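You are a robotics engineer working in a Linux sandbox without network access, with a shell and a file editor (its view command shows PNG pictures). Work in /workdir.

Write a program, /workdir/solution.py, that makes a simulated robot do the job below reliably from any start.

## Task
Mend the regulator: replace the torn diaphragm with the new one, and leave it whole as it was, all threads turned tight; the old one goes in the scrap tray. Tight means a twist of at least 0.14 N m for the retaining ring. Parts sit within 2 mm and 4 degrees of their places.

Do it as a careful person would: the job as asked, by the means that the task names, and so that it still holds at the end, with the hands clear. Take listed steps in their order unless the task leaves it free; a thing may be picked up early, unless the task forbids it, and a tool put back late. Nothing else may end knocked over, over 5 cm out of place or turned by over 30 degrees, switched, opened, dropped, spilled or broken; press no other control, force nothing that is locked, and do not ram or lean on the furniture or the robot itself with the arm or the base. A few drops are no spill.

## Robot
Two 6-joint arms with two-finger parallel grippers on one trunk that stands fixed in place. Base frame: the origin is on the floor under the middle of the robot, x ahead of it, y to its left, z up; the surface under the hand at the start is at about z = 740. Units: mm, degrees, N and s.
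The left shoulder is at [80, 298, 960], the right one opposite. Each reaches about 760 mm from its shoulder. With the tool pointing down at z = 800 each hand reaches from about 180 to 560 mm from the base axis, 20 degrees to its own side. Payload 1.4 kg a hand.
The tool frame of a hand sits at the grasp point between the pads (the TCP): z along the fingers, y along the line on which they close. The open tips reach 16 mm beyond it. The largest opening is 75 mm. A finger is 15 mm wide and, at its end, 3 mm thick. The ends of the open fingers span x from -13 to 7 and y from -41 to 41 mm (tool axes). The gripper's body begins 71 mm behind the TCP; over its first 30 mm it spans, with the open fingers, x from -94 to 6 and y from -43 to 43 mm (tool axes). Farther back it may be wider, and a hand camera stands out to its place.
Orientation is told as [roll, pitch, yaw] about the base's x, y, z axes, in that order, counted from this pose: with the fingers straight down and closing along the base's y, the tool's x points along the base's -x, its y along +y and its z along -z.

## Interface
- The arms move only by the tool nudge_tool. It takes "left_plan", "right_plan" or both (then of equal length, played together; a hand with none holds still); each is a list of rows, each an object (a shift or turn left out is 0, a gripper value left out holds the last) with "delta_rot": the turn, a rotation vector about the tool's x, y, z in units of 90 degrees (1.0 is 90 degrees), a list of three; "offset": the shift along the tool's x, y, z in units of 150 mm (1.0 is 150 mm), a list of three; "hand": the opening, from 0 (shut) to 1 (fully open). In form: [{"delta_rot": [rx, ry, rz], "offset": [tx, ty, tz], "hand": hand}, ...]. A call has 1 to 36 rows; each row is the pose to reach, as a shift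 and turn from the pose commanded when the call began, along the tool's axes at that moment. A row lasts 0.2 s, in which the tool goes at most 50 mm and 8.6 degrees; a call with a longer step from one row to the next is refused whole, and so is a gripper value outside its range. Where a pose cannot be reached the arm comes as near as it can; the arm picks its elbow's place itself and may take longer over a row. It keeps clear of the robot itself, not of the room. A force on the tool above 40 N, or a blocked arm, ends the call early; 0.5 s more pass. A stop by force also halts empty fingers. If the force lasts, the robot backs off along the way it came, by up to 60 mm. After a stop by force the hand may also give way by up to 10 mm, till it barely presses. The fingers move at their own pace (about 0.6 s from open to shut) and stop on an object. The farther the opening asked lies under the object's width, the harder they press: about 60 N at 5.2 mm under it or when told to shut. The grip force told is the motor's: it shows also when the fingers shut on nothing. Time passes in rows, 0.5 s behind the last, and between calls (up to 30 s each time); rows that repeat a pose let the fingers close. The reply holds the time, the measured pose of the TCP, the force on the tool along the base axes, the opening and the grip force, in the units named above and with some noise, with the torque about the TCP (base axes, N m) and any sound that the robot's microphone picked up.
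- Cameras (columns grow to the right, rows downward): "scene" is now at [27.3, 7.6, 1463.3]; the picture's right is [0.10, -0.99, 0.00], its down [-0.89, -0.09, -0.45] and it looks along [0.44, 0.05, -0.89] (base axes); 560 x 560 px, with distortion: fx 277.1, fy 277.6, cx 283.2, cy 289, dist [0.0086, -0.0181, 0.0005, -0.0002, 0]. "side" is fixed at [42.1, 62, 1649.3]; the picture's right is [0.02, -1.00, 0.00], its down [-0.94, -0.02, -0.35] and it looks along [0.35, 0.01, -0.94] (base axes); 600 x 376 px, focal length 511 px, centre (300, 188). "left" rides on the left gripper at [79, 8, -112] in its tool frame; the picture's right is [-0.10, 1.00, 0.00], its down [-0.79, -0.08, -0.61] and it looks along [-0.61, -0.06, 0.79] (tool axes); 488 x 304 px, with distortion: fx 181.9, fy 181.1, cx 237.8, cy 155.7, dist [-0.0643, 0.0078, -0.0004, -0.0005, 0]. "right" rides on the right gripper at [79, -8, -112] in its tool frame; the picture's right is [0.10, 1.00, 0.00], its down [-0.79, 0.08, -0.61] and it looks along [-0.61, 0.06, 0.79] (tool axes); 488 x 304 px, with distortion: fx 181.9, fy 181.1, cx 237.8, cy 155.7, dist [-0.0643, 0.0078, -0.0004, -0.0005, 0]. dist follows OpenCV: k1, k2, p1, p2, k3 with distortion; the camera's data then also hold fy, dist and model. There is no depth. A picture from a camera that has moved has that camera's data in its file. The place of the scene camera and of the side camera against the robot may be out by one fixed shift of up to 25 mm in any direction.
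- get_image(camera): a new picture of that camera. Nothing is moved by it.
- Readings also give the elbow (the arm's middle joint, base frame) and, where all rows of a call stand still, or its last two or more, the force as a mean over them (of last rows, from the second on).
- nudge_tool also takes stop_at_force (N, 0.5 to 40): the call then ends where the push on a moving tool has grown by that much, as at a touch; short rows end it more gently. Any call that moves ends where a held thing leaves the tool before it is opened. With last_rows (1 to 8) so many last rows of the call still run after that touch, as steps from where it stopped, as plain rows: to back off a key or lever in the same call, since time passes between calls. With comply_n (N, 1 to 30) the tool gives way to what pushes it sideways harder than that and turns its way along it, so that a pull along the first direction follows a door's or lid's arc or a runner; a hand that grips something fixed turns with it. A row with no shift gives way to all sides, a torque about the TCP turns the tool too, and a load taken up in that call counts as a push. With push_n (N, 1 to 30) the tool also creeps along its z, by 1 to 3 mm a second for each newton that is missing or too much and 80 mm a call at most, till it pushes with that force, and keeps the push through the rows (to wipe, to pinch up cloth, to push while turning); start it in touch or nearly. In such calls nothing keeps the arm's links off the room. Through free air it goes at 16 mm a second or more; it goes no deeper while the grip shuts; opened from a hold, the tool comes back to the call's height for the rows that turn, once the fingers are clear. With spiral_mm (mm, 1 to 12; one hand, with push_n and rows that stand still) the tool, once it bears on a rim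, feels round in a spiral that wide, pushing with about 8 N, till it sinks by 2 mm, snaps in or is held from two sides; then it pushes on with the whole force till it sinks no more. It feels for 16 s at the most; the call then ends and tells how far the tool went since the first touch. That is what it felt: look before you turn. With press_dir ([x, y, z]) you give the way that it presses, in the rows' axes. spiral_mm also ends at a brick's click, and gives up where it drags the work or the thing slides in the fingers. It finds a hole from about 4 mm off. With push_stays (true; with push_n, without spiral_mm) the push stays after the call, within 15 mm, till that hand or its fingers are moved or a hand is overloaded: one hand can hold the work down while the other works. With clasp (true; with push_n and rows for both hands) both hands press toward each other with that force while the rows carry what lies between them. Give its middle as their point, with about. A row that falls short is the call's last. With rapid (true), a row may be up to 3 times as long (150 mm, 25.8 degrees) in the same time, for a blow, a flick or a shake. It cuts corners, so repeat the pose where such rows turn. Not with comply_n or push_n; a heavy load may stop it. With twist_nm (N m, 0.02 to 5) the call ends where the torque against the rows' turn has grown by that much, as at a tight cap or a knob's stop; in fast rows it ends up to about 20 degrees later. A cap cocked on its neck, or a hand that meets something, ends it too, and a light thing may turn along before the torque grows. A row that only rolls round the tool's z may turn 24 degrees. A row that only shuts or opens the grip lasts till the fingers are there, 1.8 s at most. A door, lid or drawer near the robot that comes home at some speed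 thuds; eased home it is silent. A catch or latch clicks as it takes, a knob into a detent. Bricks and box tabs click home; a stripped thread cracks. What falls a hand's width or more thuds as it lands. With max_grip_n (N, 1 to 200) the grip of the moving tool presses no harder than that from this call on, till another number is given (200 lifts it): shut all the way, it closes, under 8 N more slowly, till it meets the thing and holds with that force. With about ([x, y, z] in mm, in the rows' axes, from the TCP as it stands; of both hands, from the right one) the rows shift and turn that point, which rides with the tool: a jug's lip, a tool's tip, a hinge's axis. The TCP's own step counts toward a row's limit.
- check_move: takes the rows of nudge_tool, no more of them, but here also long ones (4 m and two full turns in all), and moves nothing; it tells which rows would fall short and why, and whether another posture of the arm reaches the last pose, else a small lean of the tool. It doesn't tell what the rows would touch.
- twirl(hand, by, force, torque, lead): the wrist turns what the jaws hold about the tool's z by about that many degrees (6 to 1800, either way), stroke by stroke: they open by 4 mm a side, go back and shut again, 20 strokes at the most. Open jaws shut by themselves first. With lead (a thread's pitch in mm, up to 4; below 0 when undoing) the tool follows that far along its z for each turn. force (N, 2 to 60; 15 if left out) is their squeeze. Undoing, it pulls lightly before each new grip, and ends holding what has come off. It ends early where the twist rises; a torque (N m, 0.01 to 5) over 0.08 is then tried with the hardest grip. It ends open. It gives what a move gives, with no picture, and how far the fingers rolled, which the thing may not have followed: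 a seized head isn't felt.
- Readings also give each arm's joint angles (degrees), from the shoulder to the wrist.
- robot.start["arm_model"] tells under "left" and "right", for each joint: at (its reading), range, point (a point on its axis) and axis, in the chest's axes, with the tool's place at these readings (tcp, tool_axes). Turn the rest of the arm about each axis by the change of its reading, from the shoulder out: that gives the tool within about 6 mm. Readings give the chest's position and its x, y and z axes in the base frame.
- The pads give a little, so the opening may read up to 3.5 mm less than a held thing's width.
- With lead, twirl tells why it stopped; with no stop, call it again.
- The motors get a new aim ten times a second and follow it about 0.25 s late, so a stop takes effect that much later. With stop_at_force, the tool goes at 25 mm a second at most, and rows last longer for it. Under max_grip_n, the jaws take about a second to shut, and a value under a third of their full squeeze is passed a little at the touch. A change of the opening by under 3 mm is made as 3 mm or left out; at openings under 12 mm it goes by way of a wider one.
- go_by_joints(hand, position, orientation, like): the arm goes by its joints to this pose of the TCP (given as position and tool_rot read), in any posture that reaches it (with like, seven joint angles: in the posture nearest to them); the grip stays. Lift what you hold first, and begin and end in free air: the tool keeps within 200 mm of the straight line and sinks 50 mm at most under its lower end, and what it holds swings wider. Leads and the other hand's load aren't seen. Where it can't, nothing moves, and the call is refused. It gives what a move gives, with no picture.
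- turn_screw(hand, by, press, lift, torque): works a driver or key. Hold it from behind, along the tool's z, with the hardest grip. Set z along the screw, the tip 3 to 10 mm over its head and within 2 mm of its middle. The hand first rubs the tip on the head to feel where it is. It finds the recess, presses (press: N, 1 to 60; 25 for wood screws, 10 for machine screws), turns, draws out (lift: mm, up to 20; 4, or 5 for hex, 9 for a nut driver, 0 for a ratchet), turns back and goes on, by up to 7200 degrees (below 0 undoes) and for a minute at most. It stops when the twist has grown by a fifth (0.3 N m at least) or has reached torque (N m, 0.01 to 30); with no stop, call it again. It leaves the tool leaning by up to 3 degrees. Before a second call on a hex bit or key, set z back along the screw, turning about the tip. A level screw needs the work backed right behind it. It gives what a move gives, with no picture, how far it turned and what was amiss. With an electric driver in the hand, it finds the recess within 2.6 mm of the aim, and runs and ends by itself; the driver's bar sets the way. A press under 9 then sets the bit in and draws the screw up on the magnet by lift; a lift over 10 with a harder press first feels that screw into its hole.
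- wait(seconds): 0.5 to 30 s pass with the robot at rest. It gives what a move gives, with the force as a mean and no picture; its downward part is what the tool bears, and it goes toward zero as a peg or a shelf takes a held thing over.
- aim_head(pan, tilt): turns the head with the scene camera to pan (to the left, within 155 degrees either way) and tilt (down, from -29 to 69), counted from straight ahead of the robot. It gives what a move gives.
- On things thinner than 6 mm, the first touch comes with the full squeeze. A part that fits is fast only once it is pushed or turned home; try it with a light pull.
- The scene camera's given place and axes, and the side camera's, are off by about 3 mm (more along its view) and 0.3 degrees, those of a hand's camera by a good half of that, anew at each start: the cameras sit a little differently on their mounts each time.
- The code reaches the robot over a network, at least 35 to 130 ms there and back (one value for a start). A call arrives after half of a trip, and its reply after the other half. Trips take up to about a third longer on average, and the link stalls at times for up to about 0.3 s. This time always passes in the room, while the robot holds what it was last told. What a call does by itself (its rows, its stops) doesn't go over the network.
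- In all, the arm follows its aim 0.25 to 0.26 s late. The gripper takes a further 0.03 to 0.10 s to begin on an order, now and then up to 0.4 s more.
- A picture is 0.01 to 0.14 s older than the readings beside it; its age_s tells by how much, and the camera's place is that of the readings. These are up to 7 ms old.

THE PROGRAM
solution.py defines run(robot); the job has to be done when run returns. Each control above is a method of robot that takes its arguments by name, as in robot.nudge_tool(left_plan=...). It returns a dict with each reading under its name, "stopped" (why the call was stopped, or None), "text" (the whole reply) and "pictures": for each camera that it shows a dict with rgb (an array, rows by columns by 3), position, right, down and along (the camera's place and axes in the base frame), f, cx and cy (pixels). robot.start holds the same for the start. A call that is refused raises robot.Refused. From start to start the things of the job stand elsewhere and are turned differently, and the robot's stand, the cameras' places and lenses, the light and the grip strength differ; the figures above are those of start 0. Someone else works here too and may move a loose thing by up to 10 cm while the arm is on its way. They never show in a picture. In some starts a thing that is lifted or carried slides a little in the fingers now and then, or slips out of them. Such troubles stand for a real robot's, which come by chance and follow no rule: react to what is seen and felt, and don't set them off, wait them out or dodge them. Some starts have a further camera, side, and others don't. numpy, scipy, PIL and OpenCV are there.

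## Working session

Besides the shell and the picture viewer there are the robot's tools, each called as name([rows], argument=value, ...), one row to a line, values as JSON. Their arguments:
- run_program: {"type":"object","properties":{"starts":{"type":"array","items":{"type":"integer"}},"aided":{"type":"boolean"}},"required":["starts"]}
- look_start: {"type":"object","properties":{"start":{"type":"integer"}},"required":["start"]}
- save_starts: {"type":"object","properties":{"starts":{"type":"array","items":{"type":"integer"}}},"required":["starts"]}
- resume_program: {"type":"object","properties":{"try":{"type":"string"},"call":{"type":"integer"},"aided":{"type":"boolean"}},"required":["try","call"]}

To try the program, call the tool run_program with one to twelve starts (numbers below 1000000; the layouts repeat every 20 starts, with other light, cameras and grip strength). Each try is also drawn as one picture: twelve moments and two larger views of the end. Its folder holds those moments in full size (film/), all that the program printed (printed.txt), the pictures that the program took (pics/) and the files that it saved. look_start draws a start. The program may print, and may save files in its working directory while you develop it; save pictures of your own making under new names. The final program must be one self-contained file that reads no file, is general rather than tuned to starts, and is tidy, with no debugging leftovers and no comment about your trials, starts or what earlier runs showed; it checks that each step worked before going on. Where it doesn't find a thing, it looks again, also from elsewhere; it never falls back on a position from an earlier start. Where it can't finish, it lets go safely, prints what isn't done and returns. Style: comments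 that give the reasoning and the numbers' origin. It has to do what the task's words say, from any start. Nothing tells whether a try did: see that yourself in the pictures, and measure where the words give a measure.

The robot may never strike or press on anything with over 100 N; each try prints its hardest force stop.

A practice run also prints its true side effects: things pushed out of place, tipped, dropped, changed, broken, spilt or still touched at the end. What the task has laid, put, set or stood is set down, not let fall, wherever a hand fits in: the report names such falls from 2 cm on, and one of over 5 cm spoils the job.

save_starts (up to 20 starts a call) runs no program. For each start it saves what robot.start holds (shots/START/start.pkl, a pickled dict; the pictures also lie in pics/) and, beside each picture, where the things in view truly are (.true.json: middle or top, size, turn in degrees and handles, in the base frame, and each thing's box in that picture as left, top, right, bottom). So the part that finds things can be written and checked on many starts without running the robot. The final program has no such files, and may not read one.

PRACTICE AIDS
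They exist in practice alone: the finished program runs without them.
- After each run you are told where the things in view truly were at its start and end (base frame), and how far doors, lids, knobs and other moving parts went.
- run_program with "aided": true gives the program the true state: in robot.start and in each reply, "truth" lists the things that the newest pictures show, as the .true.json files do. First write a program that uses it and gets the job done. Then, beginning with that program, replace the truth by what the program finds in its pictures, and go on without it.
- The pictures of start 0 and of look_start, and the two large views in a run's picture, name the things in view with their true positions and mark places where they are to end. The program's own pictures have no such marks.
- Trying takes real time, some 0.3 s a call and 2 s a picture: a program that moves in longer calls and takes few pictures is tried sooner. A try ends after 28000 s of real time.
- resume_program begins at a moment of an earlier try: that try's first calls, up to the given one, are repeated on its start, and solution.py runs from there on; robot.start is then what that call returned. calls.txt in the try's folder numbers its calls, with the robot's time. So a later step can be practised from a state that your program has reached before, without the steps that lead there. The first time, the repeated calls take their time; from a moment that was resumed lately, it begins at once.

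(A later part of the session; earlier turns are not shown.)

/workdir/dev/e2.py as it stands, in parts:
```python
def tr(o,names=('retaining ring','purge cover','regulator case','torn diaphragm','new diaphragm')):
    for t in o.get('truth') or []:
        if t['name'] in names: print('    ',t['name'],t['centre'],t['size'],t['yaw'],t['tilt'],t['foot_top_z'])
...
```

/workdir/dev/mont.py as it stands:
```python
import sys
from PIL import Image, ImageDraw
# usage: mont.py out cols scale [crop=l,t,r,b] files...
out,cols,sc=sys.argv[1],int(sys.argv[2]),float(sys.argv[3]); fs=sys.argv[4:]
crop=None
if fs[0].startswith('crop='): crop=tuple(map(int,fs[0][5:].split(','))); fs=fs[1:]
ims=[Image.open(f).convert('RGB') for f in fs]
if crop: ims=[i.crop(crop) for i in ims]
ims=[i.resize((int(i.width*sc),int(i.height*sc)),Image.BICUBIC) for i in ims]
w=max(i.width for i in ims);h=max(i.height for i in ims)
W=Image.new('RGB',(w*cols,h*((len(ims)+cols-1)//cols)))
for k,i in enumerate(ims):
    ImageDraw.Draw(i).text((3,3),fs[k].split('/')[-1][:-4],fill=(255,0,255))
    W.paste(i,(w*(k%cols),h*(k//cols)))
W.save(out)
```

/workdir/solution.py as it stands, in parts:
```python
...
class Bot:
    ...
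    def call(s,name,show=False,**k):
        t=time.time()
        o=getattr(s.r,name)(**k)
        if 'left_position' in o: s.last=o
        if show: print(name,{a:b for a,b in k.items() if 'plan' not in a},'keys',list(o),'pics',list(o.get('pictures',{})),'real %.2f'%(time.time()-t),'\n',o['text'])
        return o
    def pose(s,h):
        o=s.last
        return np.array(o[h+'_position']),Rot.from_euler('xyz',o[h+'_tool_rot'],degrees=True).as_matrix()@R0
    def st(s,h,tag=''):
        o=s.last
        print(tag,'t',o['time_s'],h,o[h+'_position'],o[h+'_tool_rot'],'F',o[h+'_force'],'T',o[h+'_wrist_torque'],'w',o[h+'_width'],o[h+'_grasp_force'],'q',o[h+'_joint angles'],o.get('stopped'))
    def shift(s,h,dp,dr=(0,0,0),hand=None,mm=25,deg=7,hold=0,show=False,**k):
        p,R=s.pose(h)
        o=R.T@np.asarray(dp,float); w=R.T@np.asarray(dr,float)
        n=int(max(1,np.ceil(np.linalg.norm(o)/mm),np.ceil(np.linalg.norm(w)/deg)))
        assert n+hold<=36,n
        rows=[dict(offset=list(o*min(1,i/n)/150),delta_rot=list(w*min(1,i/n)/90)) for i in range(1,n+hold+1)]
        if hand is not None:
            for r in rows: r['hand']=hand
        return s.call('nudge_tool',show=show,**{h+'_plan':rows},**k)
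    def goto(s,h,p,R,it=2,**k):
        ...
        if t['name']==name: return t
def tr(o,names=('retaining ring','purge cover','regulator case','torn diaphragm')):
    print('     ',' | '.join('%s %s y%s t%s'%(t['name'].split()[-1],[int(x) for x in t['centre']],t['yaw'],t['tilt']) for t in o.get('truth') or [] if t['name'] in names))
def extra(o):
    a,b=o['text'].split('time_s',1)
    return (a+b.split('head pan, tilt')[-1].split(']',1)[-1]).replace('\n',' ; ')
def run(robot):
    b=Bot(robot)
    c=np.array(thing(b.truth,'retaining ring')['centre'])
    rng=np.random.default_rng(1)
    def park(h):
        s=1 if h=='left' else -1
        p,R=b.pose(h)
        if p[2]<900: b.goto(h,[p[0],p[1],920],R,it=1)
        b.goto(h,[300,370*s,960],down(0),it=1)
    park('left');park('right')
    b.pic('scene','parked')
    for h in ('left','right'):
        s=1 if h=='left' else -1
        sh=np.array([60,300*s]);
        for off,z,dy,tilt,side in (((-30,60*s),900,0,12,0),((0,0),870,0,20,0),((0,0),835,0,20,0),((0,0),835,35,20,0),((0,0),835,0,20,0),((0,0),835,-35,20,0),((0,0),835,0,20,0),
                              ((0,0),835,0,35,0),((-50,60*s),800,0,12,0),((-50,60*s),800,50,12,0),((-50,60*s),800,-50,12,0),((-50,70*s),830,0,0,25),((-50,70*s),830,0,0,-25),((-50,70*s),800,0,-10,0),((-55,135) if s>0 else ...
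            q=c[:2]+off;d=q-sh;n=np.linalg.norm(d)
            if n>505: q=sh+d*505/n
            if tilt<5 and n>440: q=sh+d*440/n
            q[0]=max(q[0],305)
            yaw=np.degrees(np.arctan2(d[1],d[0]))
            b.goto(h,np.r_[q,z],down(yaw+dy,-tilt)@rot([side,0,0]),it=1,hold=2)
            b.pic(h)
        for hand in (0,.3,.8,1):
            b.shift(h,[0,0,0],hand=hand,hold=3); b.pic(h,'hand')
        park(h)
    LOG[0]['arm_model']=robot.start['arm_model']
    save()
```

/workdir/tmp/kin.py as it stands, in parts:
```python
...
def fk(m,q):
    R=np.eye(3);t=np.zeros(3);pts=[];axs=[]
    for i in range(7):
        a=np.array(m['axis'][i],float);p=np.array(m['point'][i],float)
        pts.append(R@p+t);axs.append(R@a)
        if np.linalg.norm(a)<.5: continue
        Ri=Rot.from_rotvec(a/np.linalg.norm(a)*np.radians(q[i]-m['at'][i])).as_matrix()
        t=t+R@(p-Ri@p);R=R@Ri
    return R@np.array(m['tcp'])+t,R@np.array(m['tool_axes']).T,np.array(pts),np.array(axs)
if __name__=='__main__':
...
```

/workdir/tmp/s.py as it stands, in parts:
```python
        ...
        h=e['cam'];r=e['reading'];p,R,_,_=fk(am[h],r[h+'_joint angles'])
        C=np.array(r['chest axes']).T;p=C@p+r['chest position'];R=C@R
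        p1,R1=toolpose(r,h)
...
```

```bash
cd /workdir; cat > dev/lib1.py <<'EOF'
import pickle, time
import numpy as np, cv2
from scipy.spatial.transform import Rotation as Rot
from scipy.ndimage import uniform_filter1d, gaussian_filter1d
np.set_printoptions(precision=2,suppress=True,linewidth=190)
R0=np.diag([-1.,1.,-1.]); UP=np.array([0,0,1.])
def rot(v): return cv2.Rodrigues(np.radians(np.asarray(v,float)))[0]
def rotvec(R): return np.degrees(Rot.from_matrix(R).as_rotvec())
def down(yaw,lean=0): return rot([0,0,yaw])@R0@rot([0,-lean,0])
MAT_Z=751.
HALF=np.array([138.2,278.2])
LOG=[]
def save(): pickle.dump(LOG,open('log.pkl','wb'))
def thing(truth,name):
    for t in truth or []:
        if t['name']==name: return t
def tr(truth,names=('retaining ring','purge cover','regulator case','torn diaphragm','new diaphragm')):
    print('      ',' | '.join('%s %s y%s t%s'%(t['name'].split()[0][:3]+t['name'].split()[-1][:4],[int(x) for x in t['centre']],t['yaw'],t['tilt']) for t in truth or [] if t['name'] in names))
def extra(o):
    a,b=o['text'].split('time_s',1)
    return (a+b.split('head pan, tilt')[-1].split(']',1)[-1]).replace('\n',' ; ')
class View:
    def __init__(s,pic):
        s.rgb=np.asarray(pic['rgb'],np.float32); s.h,s.w=s.rgb.shape[:2]
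        s.f=np.array([pic['f'],pic.get('fy',pic['f'])]); s.c=np.array([pic['cx'],pic['cy']])-.5
        s.dist=np.asarray(pic.get('dist',np.zeros(5)),float)
        s.t=np.array(pic['position'],float); s.R=Rot.from_matrix(np.array([pic['right'],pic['down'],pic['along']],float).T).as_matrix()
    def project(s,X,t=None,R=None):
        c=(np.asarray(X,float)-(s.t if t is None else t))@(s.R if R is None else R)
        z=np.maximum(c[...,2],1e-3); x,y=c[...,0]/z,c[...,1]/z
        k1,k2,p1,p2,k3=s.dist; r2=x*x+y*y
        far=r2>4; r2=np.minimum(r2,4)
        g=1+r2*(k1+r2*(k2+r2*k3))
        return np.stack([x*g+2*p1*x*y+p2*(r2+2*x*x)*~far,y*g+p1*(r2+2*y*y)*~far+2*p2*x*y],-1)*s.f+s.c
    def inside(s,uv,m=1): return (uv[...,0]>=m)&(uv[...,1]>=m)&(uv[...,0]<=s.w-1-m)&(uv[...,1]<=s.h-1-m)
    def colours(s,uv):
        m=np.clip(uv,-1e4,1e4).astype(np.float32).reshape(len(uv),-1,2)
        return cv2.remap(s.rgb,m[...,0],m[...,1],cv2.INTER_LINEAR,borderMode=cv2.BORDER_CONSTANT).reshape(uv.shape[:-1]+(3,))
def blueness(c): return np.log((c[...,2]+4)/(c[...,0]+4))
def outline(centre,step=5):
    P,T=[],[]
    cs=HALF*np.array([[1,1],[-1,1],[-1,-1],[1,-1],[1,1]])
    for a,b in zip(cs,cs[1:]):
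        n=int(np.linalg.norm(b-a)/step); P.append(np.linspace(a,b,n+1)[2:-2]); T.append(np.tile((b-a)/np.linalg.norm(b-a),(n-3,1)))
    P,T=np.vstack(P),np.vstack(T)
    return np.c_[P+centre[:2],np.full(len(P),MAT_Z)],np.c_[T,np.zeros(len(T))]
def profiles(v,X,T,reach,wide=1.):
    u=v.project(X); tg=v.project(X+T*.2)-u; ln=np.linalg.norm(tg,axis=1)+1e-9; tg/=ln[:,None]
    n=np.c_[-tg[:,1],tg[:,0]]
    n*=np.sign(((v.project(X+np.cross(T,[0,0,.2]))-u)*n).sum(1))[:,None]
    s=np.arange(-reach,reach+.01,.5)
    line=u[:,None]+s[None,:,None]*n[:,None]
    c=sum(v.colours(line+k*wide*tg[:,None]) for k in(-1,0,1))/3
    return u,n,s,c,v.inside(line,2),ln*5
def mat_colour(v,centre):
    g=np.stack(np.meshgrid(np.linspace(-.8,.8,15),np.linspace(-.9,.9,31)),-1).reshape(-1,2)*HALF+centre[:2]
    uv=v.project(np.c_[g,np.full(len(g),MAT_Z)]); c=v.colours(uv[v.inside(uv)])
    c=c[c[:,1]>.6*np.percentile(c[:,1],85)]
    return np.median(c,0)
def mat_edges(v,centre,reach,mat):
    X,T=outline(centre)
    ok=v.inside(v.project(X),-reach); X,T=X[ok],T[ok]
    u,n,s,c,ins,scale=profiles(v,X,T,reach+6)
    m=uniform_filter1d(c,7,axis=1); a,b=m[:,:-12],m[:,12:]; s0=s[6:-6]
    drop=blueness(a)-blueness(b)
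    good=(abs(blueness(a)-blueness(mat))<.13)&(drop>.11)&(drop<.65)&(b[...,1]>.6*a[...,1])&(b[...,1]<1.7*a[...,1])&(a[...,1]>.3*mat[1])&ins[:,:-12]&ins[:,12:]&(abs(s0)<=reach)
    g=-np.gradient(gaussian_filter1d(blueness(c),2,axis=1),axis=1)[:,6:-6]
    k=np.argmax(np.where(good,g,-1),1); i=np.arange(len(k)); ok=good[i,k]&(k>0)&(k<len(s0)-1)
    i,k=i[ok],k[ok]
    l,c0,r=g[i,k-1],g[i,k],g[i,k+1]; ok=(c0>=l)&(c0>=r)
    d=s0[k]+.25*(l-r)/np.minimum(l-2*c0+r,-1e-9)
    i,d=i[ok],d[ok]
    return X[i],u[i]+(d[:,None]-.4)*n[i],n[i],np.minimum(1,scale[i]*5/3)
J6=[0,1,3,4,5,6]
PRIOR=np.r_[[2.5]*6,[.7]*6,[.12]*6,[10,10,2],[1.5]*3,[.2]*3]
class Bot:
    def __init__(s,robot):
        s.r=robot; s.last=robot.start; s.truth=robot.start.get('truth')
        s.left,s.right=Arm(s,'left'),Arm(s,'right'); s.arms={'left':s.left,'right':s.right}
    def call(s,name,**k):
        o=getattr(s.r,name)(**k)
        if 'left_position' in o: s.last=o
        return o
    def pic(s,cam,tag=''):
        o=s.r.get_image(camera=cam); s.truth=o.get('truth')
        LOG.append(dict(tag=tag,cam=cam,pic=dict(o['pictures'][cam]),reading={k:v for k,v in s.last.items() if k!='pictures'},truth=o.get('truth')))
        return o['pictures'][cam]
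class Arm:
    def __init__(s,bot,side):
        s.bot,s.side=bot,side; s.sign=1 if side=='left' else -1
        m=bot.last['arm_model'][side]; C=np.array(bot.last['chest axes']).T; c=np.array(bot.last['chest position'])
        s.q0=np.array(m['at'])[J6]; s.points=np.array(m['point'])[J6]@C.T+c; s.axes=np.array(m['axis'])[J6]@C.T
        s.axes/=np.linalg.norm(s.axes,axis=1)[:,None]
        s.tcp=C@m['tcp']+c; s.Rt=Rot.from_matrix(C@np.array(m['tool_axes']).T).as_matrix(); s.range=np.array(m['range'])[J6]
        s.x=np.zeros(27); s.P=np.diag(PRIOR**2); s.qseen=s.q0.copy(); s.qref=np.array([0,45,85,35,90,0.])
    def __getitem__(s,k): return np.array(s.bot.last[s.side+'_'+k],float)
    @property
    def q(s): return s['joint angles'][J6]
    def chain(s,q):
        R=np.eye(3);t=np.zeros(3);pts=[];axs=[]
        for a,p,d in zip(s.axes,s.points,q-s.q0):
            pts.append(R@p+t);axs.append(R@a);Ri=rot(a*d);t=t+R@(p-Ri@p);R=R@Ri
        return R@s.tcp+t,R@s.Rt,np.array(pts),np.array(axs)
    def real(s,q,x=None):
        x=s.x if x is None else x
        p,R,pts,axs=s.chain(q+x[:6]+x[6:12]*np.radians(q-s.qref)+x[12:18])
        return p+x[18:21],R,pts+x[18:21],axs
    def reading(s): return s['position'],Rot.from_euler('xyz',s['tool_rot'],degrees=True).as_matrix()@R0
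    def pose(s):
        p,R=s.reading(); p0,Ra=s.chain(s.q)[:2]; p1,Rb=s.real(s.q)[:2]; W=Rb@Ra.T
        return p1+W@(p-p0),W@R
    def solve(s,p,R,q):
        for i in range(12):
            p1,R1,pts,axs=s.real(q); e=np.r_[p-p1,rotvec(R@R1.T)]
            if abs(e).max()<.02: break
            J=np.r_[np.radians(np.cross(axs,p1-pts)).T,axs.T]
            d=np.linalg.solve(J.T@J+1e-3*np.eye(6),J.T@e); q=q+d*min(1,25/abs(d).max())
        return q,abs(e).max()<.5
    def rows(s,poses,hand=None):
        """rows that take the true tool through these poses, from the present true pose"""
        p0,R0_=s.pose(); q,_=s.solve(p0,R0_,s.q); pa,Ra=s.chain(q)[:2]; out=[]
        for p,R in poses:
            q,ok=s.solve(p,R,q)
            if not ok: print('NO IK',p)
            pb,Rb=s.chain(q)[:2]
            out.append(dict(offset=list(Ra.T@(pb-pa)/150),delta_rot=list(rotvec(Ra.T@Rb)/90)))
            if hand is not None: out[-1]['hand']=hand
        return out
    def line(s,p,R,mm=25,deg=7):
        p0,Ra=s.pose(); p=np.asarray(p,float); w=rotvec(R@Ra.T)
        n=int(max(1,np.ceil(np.linalg.norm(p-p0)/mm),np.ceil(np.linalg.norm(w)/deg)))
        return [(p0+(p-p0)*i/n,rot(w*i/n)@Ra) for i in range(1,n+1)]
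    def play(s,rows,**k): return s.bot.call('nudge_tool',**{s.side+'_plan':rows},**k)
    def move(s,p,R,hand=None,mm=25,deg=7,hold=0,it=1,**k):
        for i in range(it):
            rows=s.rows(s.line(p,R,mm,deg),hand); o=s.play(rows+rows[-1:]*hold,**k)
        return o
    def grip(s,hand,n=1,**k): return s.play([dict(hand=hand)]*n,**k)
    def camera(s,t,R,q,x):
        p0,Ra=s.chain(q)[:2]; p1,Rb,pts,axs=s.real(q,x); W=Rb@Ra.T
        t=p1+W@(t-p0)+Rb@x[21:24]; R=rot(Rb@x[24:27])@W@R
        Jq=np.r_[np.radians(np.cross(axs,t-pts)).T,axs.T]; J=np.zeros((6,27))
        J[:,:6]=J[:,12:18]=Jq; J[:,6:12]=Jq*np.radians(q-s.qref); J[:3,18:21]=np.eye(3); J[:3,21:24]=Rb; J[3:,24:27]=Rb
        return t,R,J
    def look(s,tag='',cal=True):
        v=View(s.bot.pic(s.side,tag)); q=s.q; t0,Rc=v.t,v.R; centre=s.bot.board
        keep=np.ones(27); keep[12:18]=np.exp(-abs(q-s.qseen).max()/15); s.qseen=q
        x0=s.x*keep; P=s.P*np.outer(keep,keep)+np.diag(PRIOR**2*(1-keep**2)); Pi=np.linalg.inv(P); x=x0.copy()
        v.t,v.R,J=s.camera(t0,Rc,q,x); H=Pi
        sd=np.sqrt(np.diag(J@P@J.T)); r=np.zeros(1)
        for reach in ((36,12,4,3) if sd[3:].max()>1.2 else (10,4,3)) if cal else ():
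            X,uv,n,w=mat_edges(v,centre,reach,mat_colour(v,centre))
            for sc in np.repeat([reach/1.5,reach/3,reach/6],2):
                res=lambda d:((v.project(X,v.t+d[:3],rot(d[3:])@v.R)-uv)*n).sum(1)
                r=res(np.zeros(6)); A=np.stack([(res(e*1e-3)-r)/1e-3 for e in np.eye(6)],1)@J
                wt=w/(1+(r/sc)**2)**2/sc**2*.6
                H=A.T@(A*wt[:,None])+Pi
                x=x-np.linalg.solve(H,A.T@(wt*r)+Pi@(x-x0))
                v.t,v.R,J=s.camera(t0,Rc,q,x)
        pa,Ra=s.pose(); s.x,s.P=x,np.linalg.inv(H); pb,Rb=s.pose()
        print('look',s.side,tag,'n',len(r),'med %.2f'%np.median(abs(r)),'change',pb-pa,rotvec(Rb@Ra.T),'sd',np.sqrt(np.diag(J@s.P@J.T)))
        LOG[-1].update(x=s.x.copy(),P=s.P.copy(),t=v.t,R=v.R,tool=(pb,Rb),board=centre)
        return v
    def st(s,tag=''):
        o=s.bot.last; p,R=s.pose(); yaw=np.degrees(np.arctan2(-R[0,1],R[1,1]))
        print(tag,'t',o['time_s'],s.side,p,'yaw %.1f'%yaw,'lean',rotvec(down(yaw).T@R)[:2]*[1,-1],'F',s['force'],'T',s['wrist_torque'],'w',s['width'],s['grasp_force'],'q',s.q,o.get('stopped') or '')
    def bearing(s,p): return np.degrees(np.arctan2(p[1]-300*s.sign,p[0]-60))
    def park(s):
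        p,R=s.pose()
        if p[2]<890: s.move([p[0],p[1],900],R)
        s.move([300,370*s.sign,960],down(0),mm=40)
    def calibrate(s,c,lean=10.4):
        b=s.bearing(c); u=rot([0,0,b])@[1,0,0]
        for back,z,dy in ((50,920,0),(50,880,40),(50,880,-40),(0,850,0)):
            s.move(np.r_[(c-back*u)[:2],z],down(b+dy,lean),mm=40,hold=1); s.look('cal')
EOF
cat > dev/e7.py <<'EOF'
def run(robot):
    b=Bot(robot); LOG.append(dict(arm_model=robot.start['arm_model'],cam=None))
    c=np.array(thing(b.truth,'retaining ring')['centre']); b.board=np.array(thing(b.truth,'regulator job board')['centre'])
    T,H=(b.left,b.right) if c[1]>0 else (b.right,b.left)
    H.park(); T.calibrate(c); be=T.bearing(c); lean=10.4
    def see(tag): T.st(tag); T.look(tag,cal=False); tr(b.truth)
    y0=be+50
    T.move([c[0],c[1],830],down(y0,lean),it=2); T.look('hover')
    T.move([c[0],c[1],797],down(y0,lean),it=2,mm=10); see('at')
    T.grip(0); see('grip')
    for push in (30,):
      for k in range(6):
        p,R=T.pose()
        poses=[(p,R)]*(5 if k==0 else 1)+[(p,rot([0,0,4*i*(1 if k<4 else -1)])@R) for i in range(1,5)]
        o=T.play(T.rows(poses),push_n=push,press_dir=list(R.T@-UP),push_stays=True); print(extra(o)); see('turn%d'%k)
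    T.grip(1); see('open')
    save()
EOF
cat dev/lib1.py dev/e7.py > solution.py
```

```text
(no output)
```

run_program(starts=[0], aided=true)

```text
start 0: the program ran to its end; ended at 30 s after 31 calls; force stops 1, the hardest at 40 N; side effects: none; picture: runs/008_start0/film.png
truly, at the start (base frame, mm): new diaphragm middle [325.0, 205.0, 771.0], turned 90.0 degrees; purge cover middle [380.0, 70.0, 792.0], turned -90.0 degrees; retaining ring middle [380.0, 70.0, 785.0], turned -90.0 degrees; scrap top [410.0, -125.0, 755.0], turned -90.0 degrees; scrap tray middle [410.0, -125.0, 765.0], turned -90.0 degrees; regulator case middle [363.0, 68.0, 769.0], turned -90.0 degrees; regulator job board middle [355.0, 70.0, 752.0], turned -90.0 degrees; regulator leaflet middle [645.0, 73.0, 873.0], turned -94.0 degrees
truly, at the end (base frame, mm): new diaphragm middle [325.0, 205.0, 771.0], turned 90.0 degrees; purge cover middle [388.0, 67.0, 792.0], turned -80.0 degrees; retaining ring middle [388.0, 67.0, 785.0], turned -57.0 degrees; scrap top [410.0, -125.0, 755.0], turned -90.0 degrees; regulator case middle [372.0, 62.0, 769.0], turned -81.0 degrees; regulator job board middle [355.0, 70.0, 752.0], turned -90.0 degrees; scrap tray middle [410.0, -125.0, 765.0], turned -90.0 degrees; regulator leaflet middle [645.0, 73.0, 873.0], turned -94.0 degrees; blue hose middle [502.0, -355.0, 744.0]; red hose middle [502.0, -473.0, 744.0]; blue hose plug middle [608.0, -387.0, 747.0], turned -90.0 degrees; blue hose plug middle [608.0, -323.0, 747.0], turned -90.0 degrees; red hose plug middle [608.0, -441.0, 747.0], turned -90.0 degrees; red hose plug middle [608.0, -505.0, 747.0], turned -90.0 degrees
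.3] F [-2.1  4.  26.5] T [ 0.31  0.19 -0.28] w 57.4 60.4 q [32.4 39.  95.9 44.6 99.  76. ] 
look left turn1 n 1 med 0.00 change [0.05 0.   0.04] [-0.   -0.01  0.  ] sd [1.89 1.79 1.26 0.24 0.3  0.3 ]
       newdiap [325, 205, 771] y90.0 t0 | purcove [384, 72, 792] y-75.0 t0 | retring [385, 72, 785] y-61.0 t0 | regcase [369, 65, 769] y-75.0 t0

turn2 t 24.4 left [384.44  69.48 791.65] yaw 60.4 lean [ 1.01 11.06] F [-3.7  4.9 29.2] T [ 0.22  0.   -0.07] w 57.4 59.4 q [32.5 39.5 95.5 47.8 99.3 94.2] 
look left turn2 n 1 med 0.00 change [0.02 0.   0.02] [-0. -0.  0.] sd [2.26 1.93 1.4  0.26 0.32 0.35]
       newdiap [325, 205, 771] y90.0 t0 | purcove [385, 70, 792] y-70.0 t0 | retring [385, 70, 785] y-42.0 t0 | regcase [370, 62, 769] y-70.0 t0

turn3 t 26.0 left [384.89  69.35 791.48] yaw 75.1 lean [ 1.1  10.83] F [-3.8  3.2 30.4] T [ 0.29  0.19 -0.38] w 57.4 58.8 q [ 32.6  39.6  95.2  50.5  98.8 109.3] 
look left turn3 n 1 med 0.00 change [0.01 0.   0.  ] [-0. -0.  0.] sd [2.55 2.01 1.5  0.28 0.34 0.39]
       newdiap [325, 205, 771] y90.0 t0 | purcove [386, 70, 792] y-68.0 t0 | retring [386, 70, 785] y-27.0 t0 | regcase [371, 61, 769] y-67.0 t0

turn4 t 27.7 left [385.06  68.96 791.42] yaw 62.1 lean [ 1.05 10.29] F [-2.7  3.9 32.6] T [0.34 0.23 0.04] w 57.4 58.7 q [32.2 39.6 95.4 47.8 98.5 95.6] 
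look left turn4 n 1 med 0.00 change [0. 0. 0.] [-0. -0.  0.] sd [2.29 1.94 1.42 0.26 0.32 0.35]
       newdiap [325, 205, 771] y90.0 t0 | purcove [386, 70, 792] y-68.0 t0 | retring [386, 69, 785] y-40.0 t0 | regcase [371, 61, 769] y-68.0 t0

turn5 t 29.4 left [384.03  66.68 789.68] yaw 47.6 lean [1.08 9.33] F [-3.3  2.5 29.3] T [0.46 0.36 0.23] w 57.4 59.1 q [32.1 40.  95.2 45.1 97.3 80.7] 
look left turn5 n 1 med 0.00 change [0. 0. 0.] [-0. -0.  0.] sd [2.   1.85 1.34 0.25 0.3  0.31]
       newdiap [325, 205, 771] y90.0 t0 | purcove [385, 67, 792] y-78.0 t0 | retring [386, 66, 785] y-54.0 t0 | regcase [370, 60, 769] y-78.0 t0
open t 30.4 left [384.13  65.37 772.11] yaw 46.8 lean [0.64 9.25] F [ 0.2  0.3 -0.4] T [0.03 0.06 0.  ] w 75.0 0.0 q [32.2 42.6 95.2 42.9 97.2 80. ] stopped in row 1 (left hand): the force on the tool passed its limit at 40 N (the readings are from after the stop); the commanded pose is now the measured one
look left open n 1 med 0.00 change [0. 0. 0.] [-0. -0.  0.] sd [2.01 1.86 1.43 0.25 0.31 0.31]
       newdiap [325, 205, 771] y90.0 t0 | purcove [388, 67, 792] y-80.0 t0 | retring [388, 67, 785] y-57.0 t0 | regcase [372, 62, 769] y-81.0 t0
```

```bash
cd /workdir; cut -c1-250 runs/008_start0/printed.txt | head -30; python dev/mont.py tmp/a.png 3 1.2 $(ls runs/008_start0/pics/*_left.png | grep -v 000_ | head -12)
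```

```text
look left cal n 176 med 0.08 change [-3.28 -5.21  3.98] [-0.29 -3.44 -0.23] sd [1.64 1.67 0.93 0.13 0.29 0.09]
look left cal n 120 med 0.08 change [ 1.62  0.85 -0.32] [-0.12  0.09 -0.25] sd [1.1  1.56 0.43 0.13 0.16 0.16]
look left cal n 130 med 0.06 change [0.79 1.02 1.04] [ 0.05 -0.17  0.12] sd [1.29 1.35 0.39 0.1  0.24 0.08]
look left cal n 151 med 0.07 change [-0.27  0.34 -0.87] [ 0.1   0.07 -0.18] sd [0.81 0.91 0.4  0.07 0.17 0.06]
look left hover n 90 med 0.06 change [-0.19  0.06 -0.27] [-0.04  0.1   0.05] sd [1.14 1.36 0.72 0.12 0.15 0.16]
at t 17.0 left [379.93  70.85 796.61] yaw 14.5 lean [-0.21 10.42] F [-2.5  1.3  0.9] T [ 0.   -0.03  0.01] w 75.0 0.1 q [32.9 38.9 95.2 41.9 96.1 47.8] 
look left at n 1 med 0.00 change [0.1  0.   0.08] [-0.   -0.02  0.01] sd [1.27 1.44 0.96 0.17 0.22 0.2 ]
       newdiap [325, 205, 771] y90.0 t0 | purcove [380, 70, 792] y-90.0 t0 | retring [380, 70, 785] y-90.0 t0 | regcase [363, 68, 769] y-90.0 t0
grip t 18.5 left [379.42  70.95 795.63] yaw 14.5 lean [-0.11 10.24] F [-0.1  0.5  1.1] T [ 0.04 -0.01  0.04] w 57.4 60.1 q [32.9 39.1 95.2 41.8 96.  47.8] 
look left grip n 1 med 0.00 change [0. 0. 0.] [-0. -0.  0.] sd [1.27 1.44 0.97 0.17 0.22 0.2 ]
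       newdiap [325, 205, 771] y90.0 t0 | purcove [380, 70, 792] y-90.0 t0 | retring [380, 70, 785] y-90.0 t0 | regcase [363, 68, 769] y-90.0 t0

turn0 t 21.0 left [380.85  70.66 793.67] yaw 27.1 lean [ 0.35 10.45] F [-2.   2.3 22.4] T [ 0.38  0.19 -0.24] w 57.4 59.4 q [32.5 39.1 95.7 42.7 97.2 60.3] 
look left turn0 n 1 med 0.00 change [0.11 0.   0.08] [-0.   -0.02  0.01] sd [1.56 1.63 1.13 0.21 0.27 0.25]
       newdiap [325, 205, 771] y90.0 t0 | purcove [381, 70, 792] y-86.0 t0 | retring [381, 70, 785] y-77.0 t0 | regcase [365, 66, 769] y-86.0 t0

turn1 t 22.7 left [384.03  71.38 793.24] yaw 42.8 lean [ 0.7 11.3] F [-2.1  4.  26.5] T [ 0.31  0.19 -0.28] w 57.4 60.4 q [32.4 39.  95.9 44.6 99.  76. ] 
look left turn1 n 1 med 0.00 change [0.05 0.   0.04] [-0.   -0.01  0.  ] sd [1.89 1.79 1.26 0.24 0.3  0.3 ]
       newdiap [325, 205, 771] y90.0 t0 | purcove [384, 72, 792] y-75.0 t0 | retring [385, 72, 785] y-61.0 t0 | regcase [369, 65, 769] y-75.0 t0

turn2 t 24.4 left [384.44  69.48 791.65] yaw 60.4 lean [ 1.01 11.06] F [-3.7  4.9 29.2] T [ 0.22  0.   -0.07] w 57.4 59.4 q [32.5 39.5 95.5 47.8 99.3 94.2] 
look left turn2 n 1 med 0.00 change [0.02 0.   0.02] [-0. -0.  0.] sd [2.26 1.93 1.4  0.26 0.32 0.35]
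       newdiap [325, 205, 771] y90.0 t0 | purcove [385, 70, 792] y-70.0 t0 | retring [385, 70, 785] y-42.0 t0 | regcase [370, 62, 769] y-70.0 t0

turn3 t 26.0 left [384.89  69.35 791.48] yaw 75.1 lean [ 1.1  10.83] F [-3.8  3.2 30.4] T [ 0.29  0.19 -0.38] w 57.4 58.8 q [ 32.6  39.6  95.2  50.5  98.8 109.3] 
look left turn3 n 1 med 0.00 change [0.01 0.   0.  ] [-0. -0.  0.] sd [2.55 2.01 1.5  0.28 0.34 0.39]
       newdiap [325, 205, 771] y90.0 t0 | purcove [386, 70, 792] y-68.0 t0 | retring [386, 70, 785] y-27.0 t0 | regcase [371, 61, 769] y-67.0 t0

turn4 t 27.7 left [385.06  68.96 791.42] yaw 62.1 lean [ 1.05 10.29] F [-2.7  3.9 32.6] T [0.34 0.23 0.04] w 57.4 58.7 q [32.2 39.6 95.4 47.8 98.5 95.6] 
look left turn4 n 1 med 0.00 change [0. 0. 0.] [-0. -0.  0.] sd [2.29 1.94 1.42 0.26 0.32 0.35]
```

View /workdir/tmp/a.png

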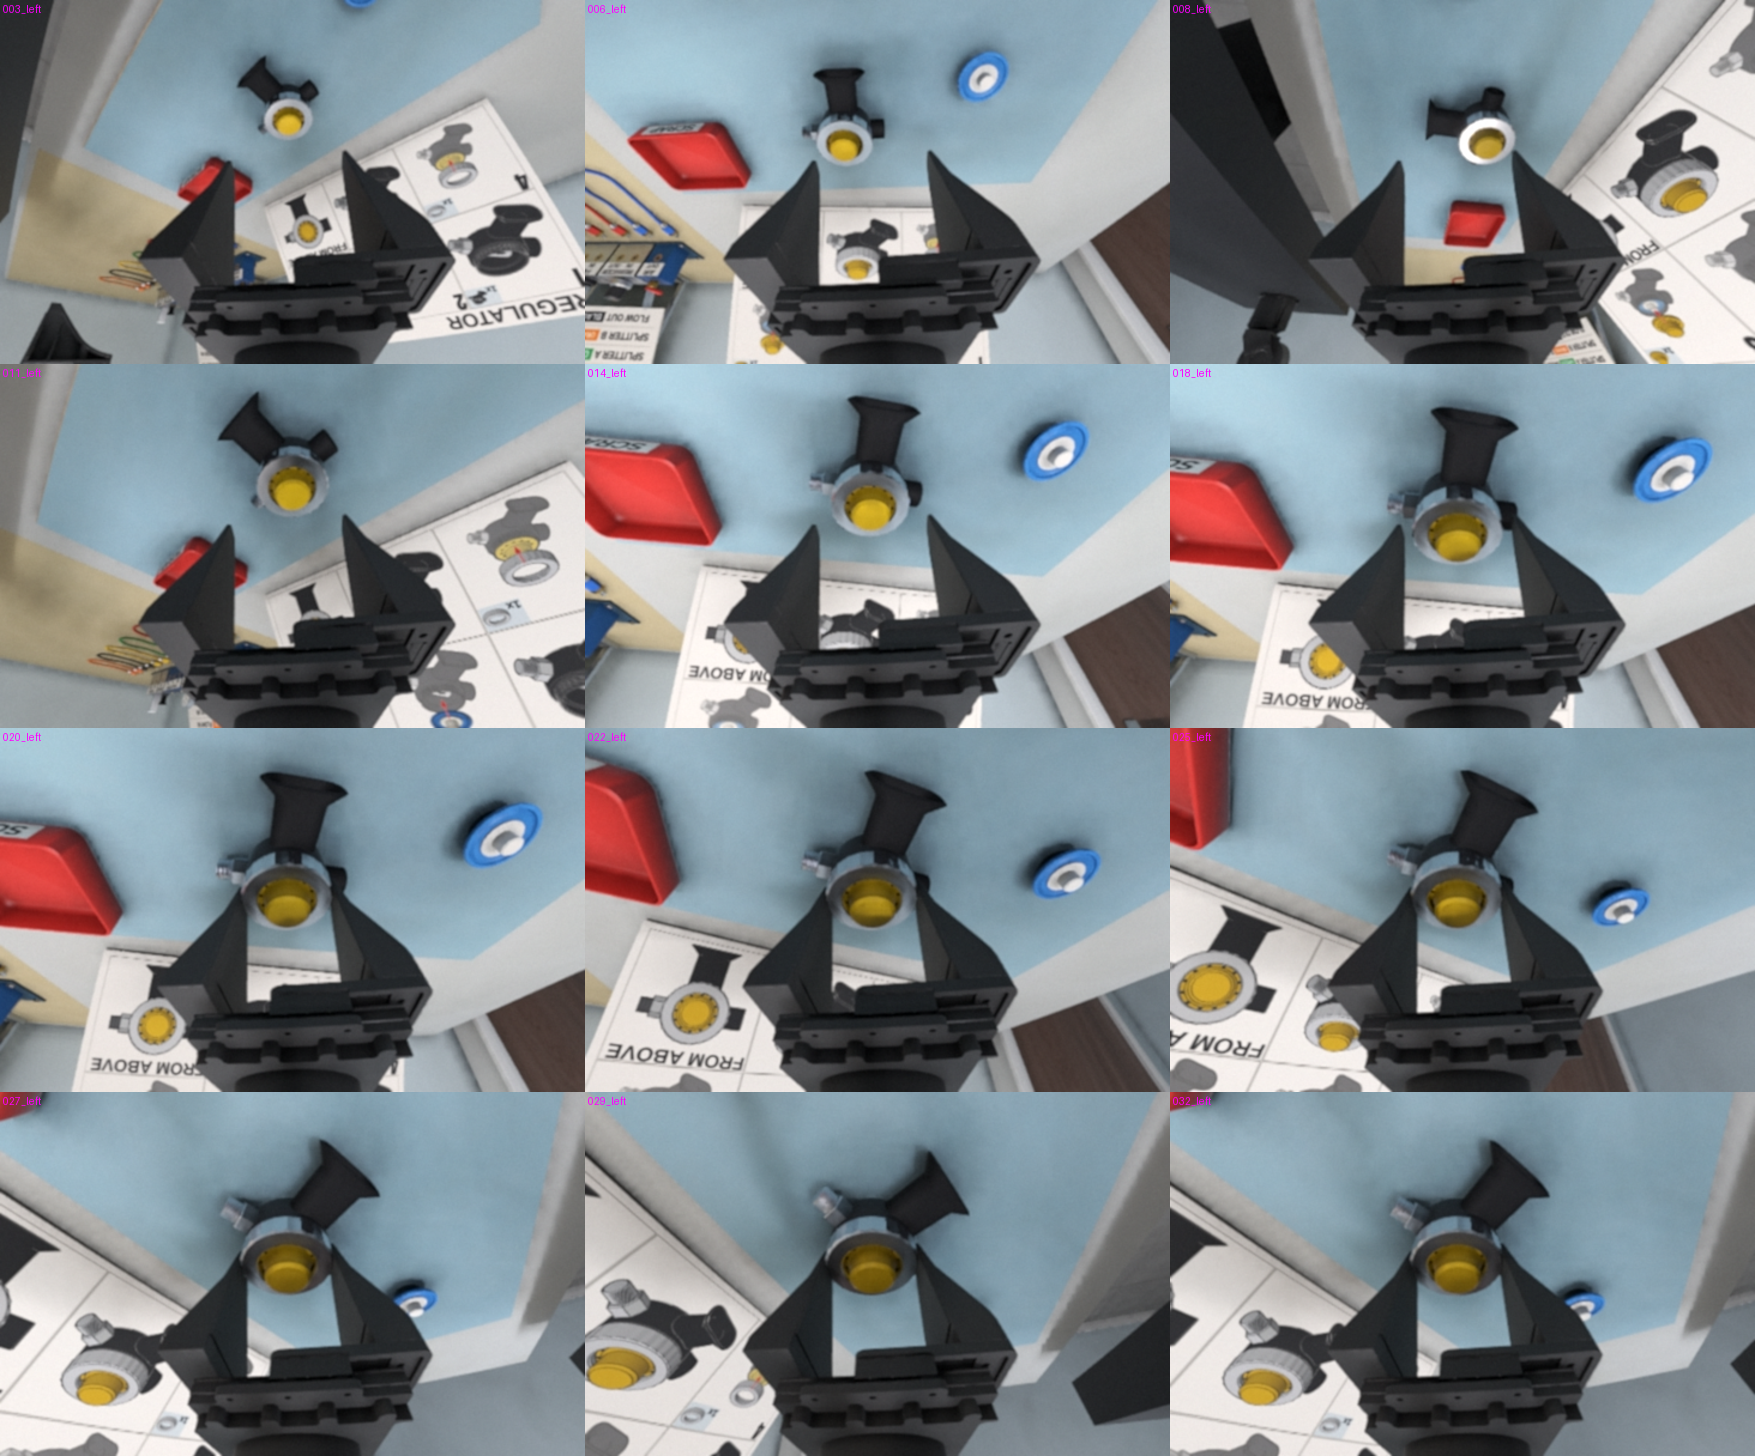

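```bash
cd /workdir; cat > dev/e8.py <<'EOF'
def run(robot):
    b=Bot(robot); LOG.append(dict(arm_model=robot.start['arm_model'],cam=None))
    c=np.array(thing(b.truth,'retaining ring')['centre']); b.board=np.array(thing(b.truth,'regulator job board')['centre'])
    T,H=(b.left,b.right) if c[1]>0 else (b.right,b.left)
    H.park(); T.calibrate(c); be=T.bearing(c); lean=10.4
    def see(tag):
        T.st(tag); b.pic(T.side,tag); tr(b.truth,('retaining ring','regulator case'))
    T.move([c[0],c[1],830],down(be-45,lean),it=2); T.look('hover')
    for push,d in ((30,1),(20,1),(12,1),(6,1),(6,-1),(12,-1),(20,-1)):
        c=np.array(thing(b.truth,'retaining ring')['centre'])
        T.move([c[0],c[1],c[2]+12],down(be-40*d,lean),it=2,mm=10,deg=8)
        T.grip(0); see('grip')
        p,R=T.pose()
        poses=[(p,R)]*8+[(p,rot([0,0,8*i*d])@R) for i in range(1,11)]
        o=T.play(T.rows(poses),push_n=push,press_dir=list(R.T@-UP)); print(extra(o)); see('turn %d %d'%(push,d))
        T.move(p,T.pose()[1]); see('eased')
        T.grip(1); see('open')
    save()
EOF
cat dev/lib1.py dev/e8.py > solution.py
```

```text
(no output)
```

run_program(starts=[0], aided=true)

```text
start 0: the program ran to its end; ended at 90 s after 82 calls; force stops 2, the hardest at 40 N; side effects: ss board is still touched; picture: runs/009_start0/film.png
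truly, at the start (base frame, mm): new diaphragm middle [325.0, 205.0, 771.0], turned 90.0 degrees; purge cover middle [380.0, 70.0, 792.0], turned -90.0 degrees; retaining ring middle [380.0, 70.0, 785.0], turned -90.0 degrees; scrap top [410.0, -125.0, 755.0], turned -90.0 degrees; scrap tray middle [410.0, -125.0, 765.0], turned -90.0 degrees; regulator case middle [363.0, 68.0, 769.0], turned -90.0 degrees; regulator job board middle [355.0, 70.0, 752.0], turned -90.0 degrees; regulator leaflet middle [645.0, 73.0, 873.0], turned -94.0 degrees
truly, at the end (base frame, mm): new diaphragm middle [325.0, 205.0, 771.0], turned 90.0 degrees; purge cover middle [358.0, 89.0, 792.0], turned 147.0 degrees; retaining ring middle [358.0, 88.0, 786.0], turned 15.0 degrees; scrap top [410.0, -125.0, 755.0], turned -90.0 degrees; regulator case middle [366.0, 103.0, 769.0], turned 143.0 degrees; regulator job board middle [355.0, 70.0, 752.0], turned -90.0 degrees; scrap tray middle [410.0, -125.0, 765.0], turned -90.0 degrees; regulator leaflet middle [645.0, 73.0, 873.0], turned -94.0 degrees; blue hose middle [502.0, -355.0, 744.0]; red hose middle [502.0, -473.0, 744.0]; blue hose plug middle [608.0, -387.0, 747.0], turned -90.0 degrees; blue hose plug middle [608.0, -323.0, 747.0], turned -90.0 degrees; red hose plug middle [608.0, -441.0, 747.0], turned -90.0 degrees; red hose plug middle [608.0, -505.0, 747.0], turned -90.0 degrees
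60, 786] y77.0 t0 | regcase [373, 76, 769] y-165.0 t0
eased t 66.1 left [378.22  61.87 792.26] yaw -74.1 lean [-0.87 11.8 ] F [1.3 0.1 5.2] T [0.09 0.16 0.02] w 57.7 60.0 q [ 36.6  38.7  96.7  37.6  81.6 -36.8] 
       retring [379, 60, 786] y77.0 t1 | regcase [373, 76, 769] y-165.0 t1
open t 67.2 left [380.29  61.63 791.83] yaw -75.1 lean [-1.57 11.95] F [2.  0.7 5.1] T [-0.03  0.16  0.02] w 74.5 0.0 q [ 36.7  38.7  96.9  37.   81.9 -37.7] 
       retring [378, 60, 786] y76.0 t1 | regcase [372, 76, 769] y-166.0 t1
grip t 72.1 left [372.69  62.33 791.64] yaw 4.6 lean [-0.76  9.22] F [0.3 0.9 0.4] T [ 0.06 -0.06  0.  ] w 56.8 59.0 q [34.6 40.3 94.  42.  94.5 39.4] 
       retring [362, 62, 786] y130.0 t0 | regcase [345, 67, 769] y-116.0 t0
 ; stops so far: 2, the hardest at 40 N
turn 12 -1 t 76.4 left [371.17  69.42 790.92] yaw -73.6 lean [-1.23  7.68] F [-2.8  2.8 13.6] T [-0.08 -0.1   0.  ] w 56.8 59.5 q [ 37.4  39.5  95.9  40.6  84.5 -35.7] 
       retring [368, 81, 786] y52.0 t2 | regcase [367, 99, 770] y174.0 t2
eased t 77.3 left [371.14  68.78 790.86] yaw -73.7 lean [-0.93  6.88] F [-2.5  5.3 12.7] T [-0.07 -0.08  0.04] w 56.8 59.4 q [ 37.6  40.3  94.5  42.   84.8 -35.6] 
       retring [369, 81, 786] y52.0 t2 | regcase [368, 99, 770] y174.0 t2
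open t 78.3 left [367.85  65.62 790.03] yaw -74.4 lean [-1.03  6.39] F [-3.   2.   9.8] T [ 0.19 -0.33  0.05] w 74.8 0.0 q [ 38.4  40.5  94.4  42.3  85.2 -35.6] 
       retring [370, 80, 787] y51.0 t4 | regcase [369, 98, 771] y174.0 t4
grip t 83.9 left [354.25  87.61 786.02] yaw 4.5 lean [-2.27  6.65] F [ 0.4 -0.2  0.3] T [-0.01 -0.03 -0.03] w 56.3 60.1 q [ 32.9  37.9 100.   41.3  93.9  37.8] 
       retring [344, 86, 786] y94.0 t0 | regcase [335, 100, 769] y-154.0 t0
 ; stops so far: 2, the hardest at 40 N
turn 20 -1 t 88.2 left [360.97  77.11 782.91] yaw -74.4 lean [-3.6   9.08] F [-2.2  0.9 20.6] T [-0.15  0.41  0.07] w 55.4 53.6 q [ 38.   36.3 103.8  33.5  85.6 -36.2] 
       retring [358, 89, 786] y15.0 t0 | regcase [366, 104, 769] y144.0 t0
eased t 89.0 left [361.7   78.91 783.93] yaw -74.9 lean [-4.68 10.94] F [ 0.9 -1.2 18.9] T [0.13 0.51 0.01] w 55.2 54.3 q [ 37.6  34.5 106.8  30.2  85.2 -37. ] 
       retring [357, 88, 786] y15.0 t1 | regcase [366, 103, 769] y143.0 t1
open t 90.1 left [353.03  87.27 770.83] yaw -75.2 lean [-3.53  9.6 ] F [ 0.4 -1.  10.4] T [-0.06  0.33  0.01] w 75.0 0.2 q [ 37.4  35.4 108.8  29.   85.  -37.5] 
       retring [358, 88, 786] y15.0 t0 | regcase [366, 103, 769] y143.0 t0
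```

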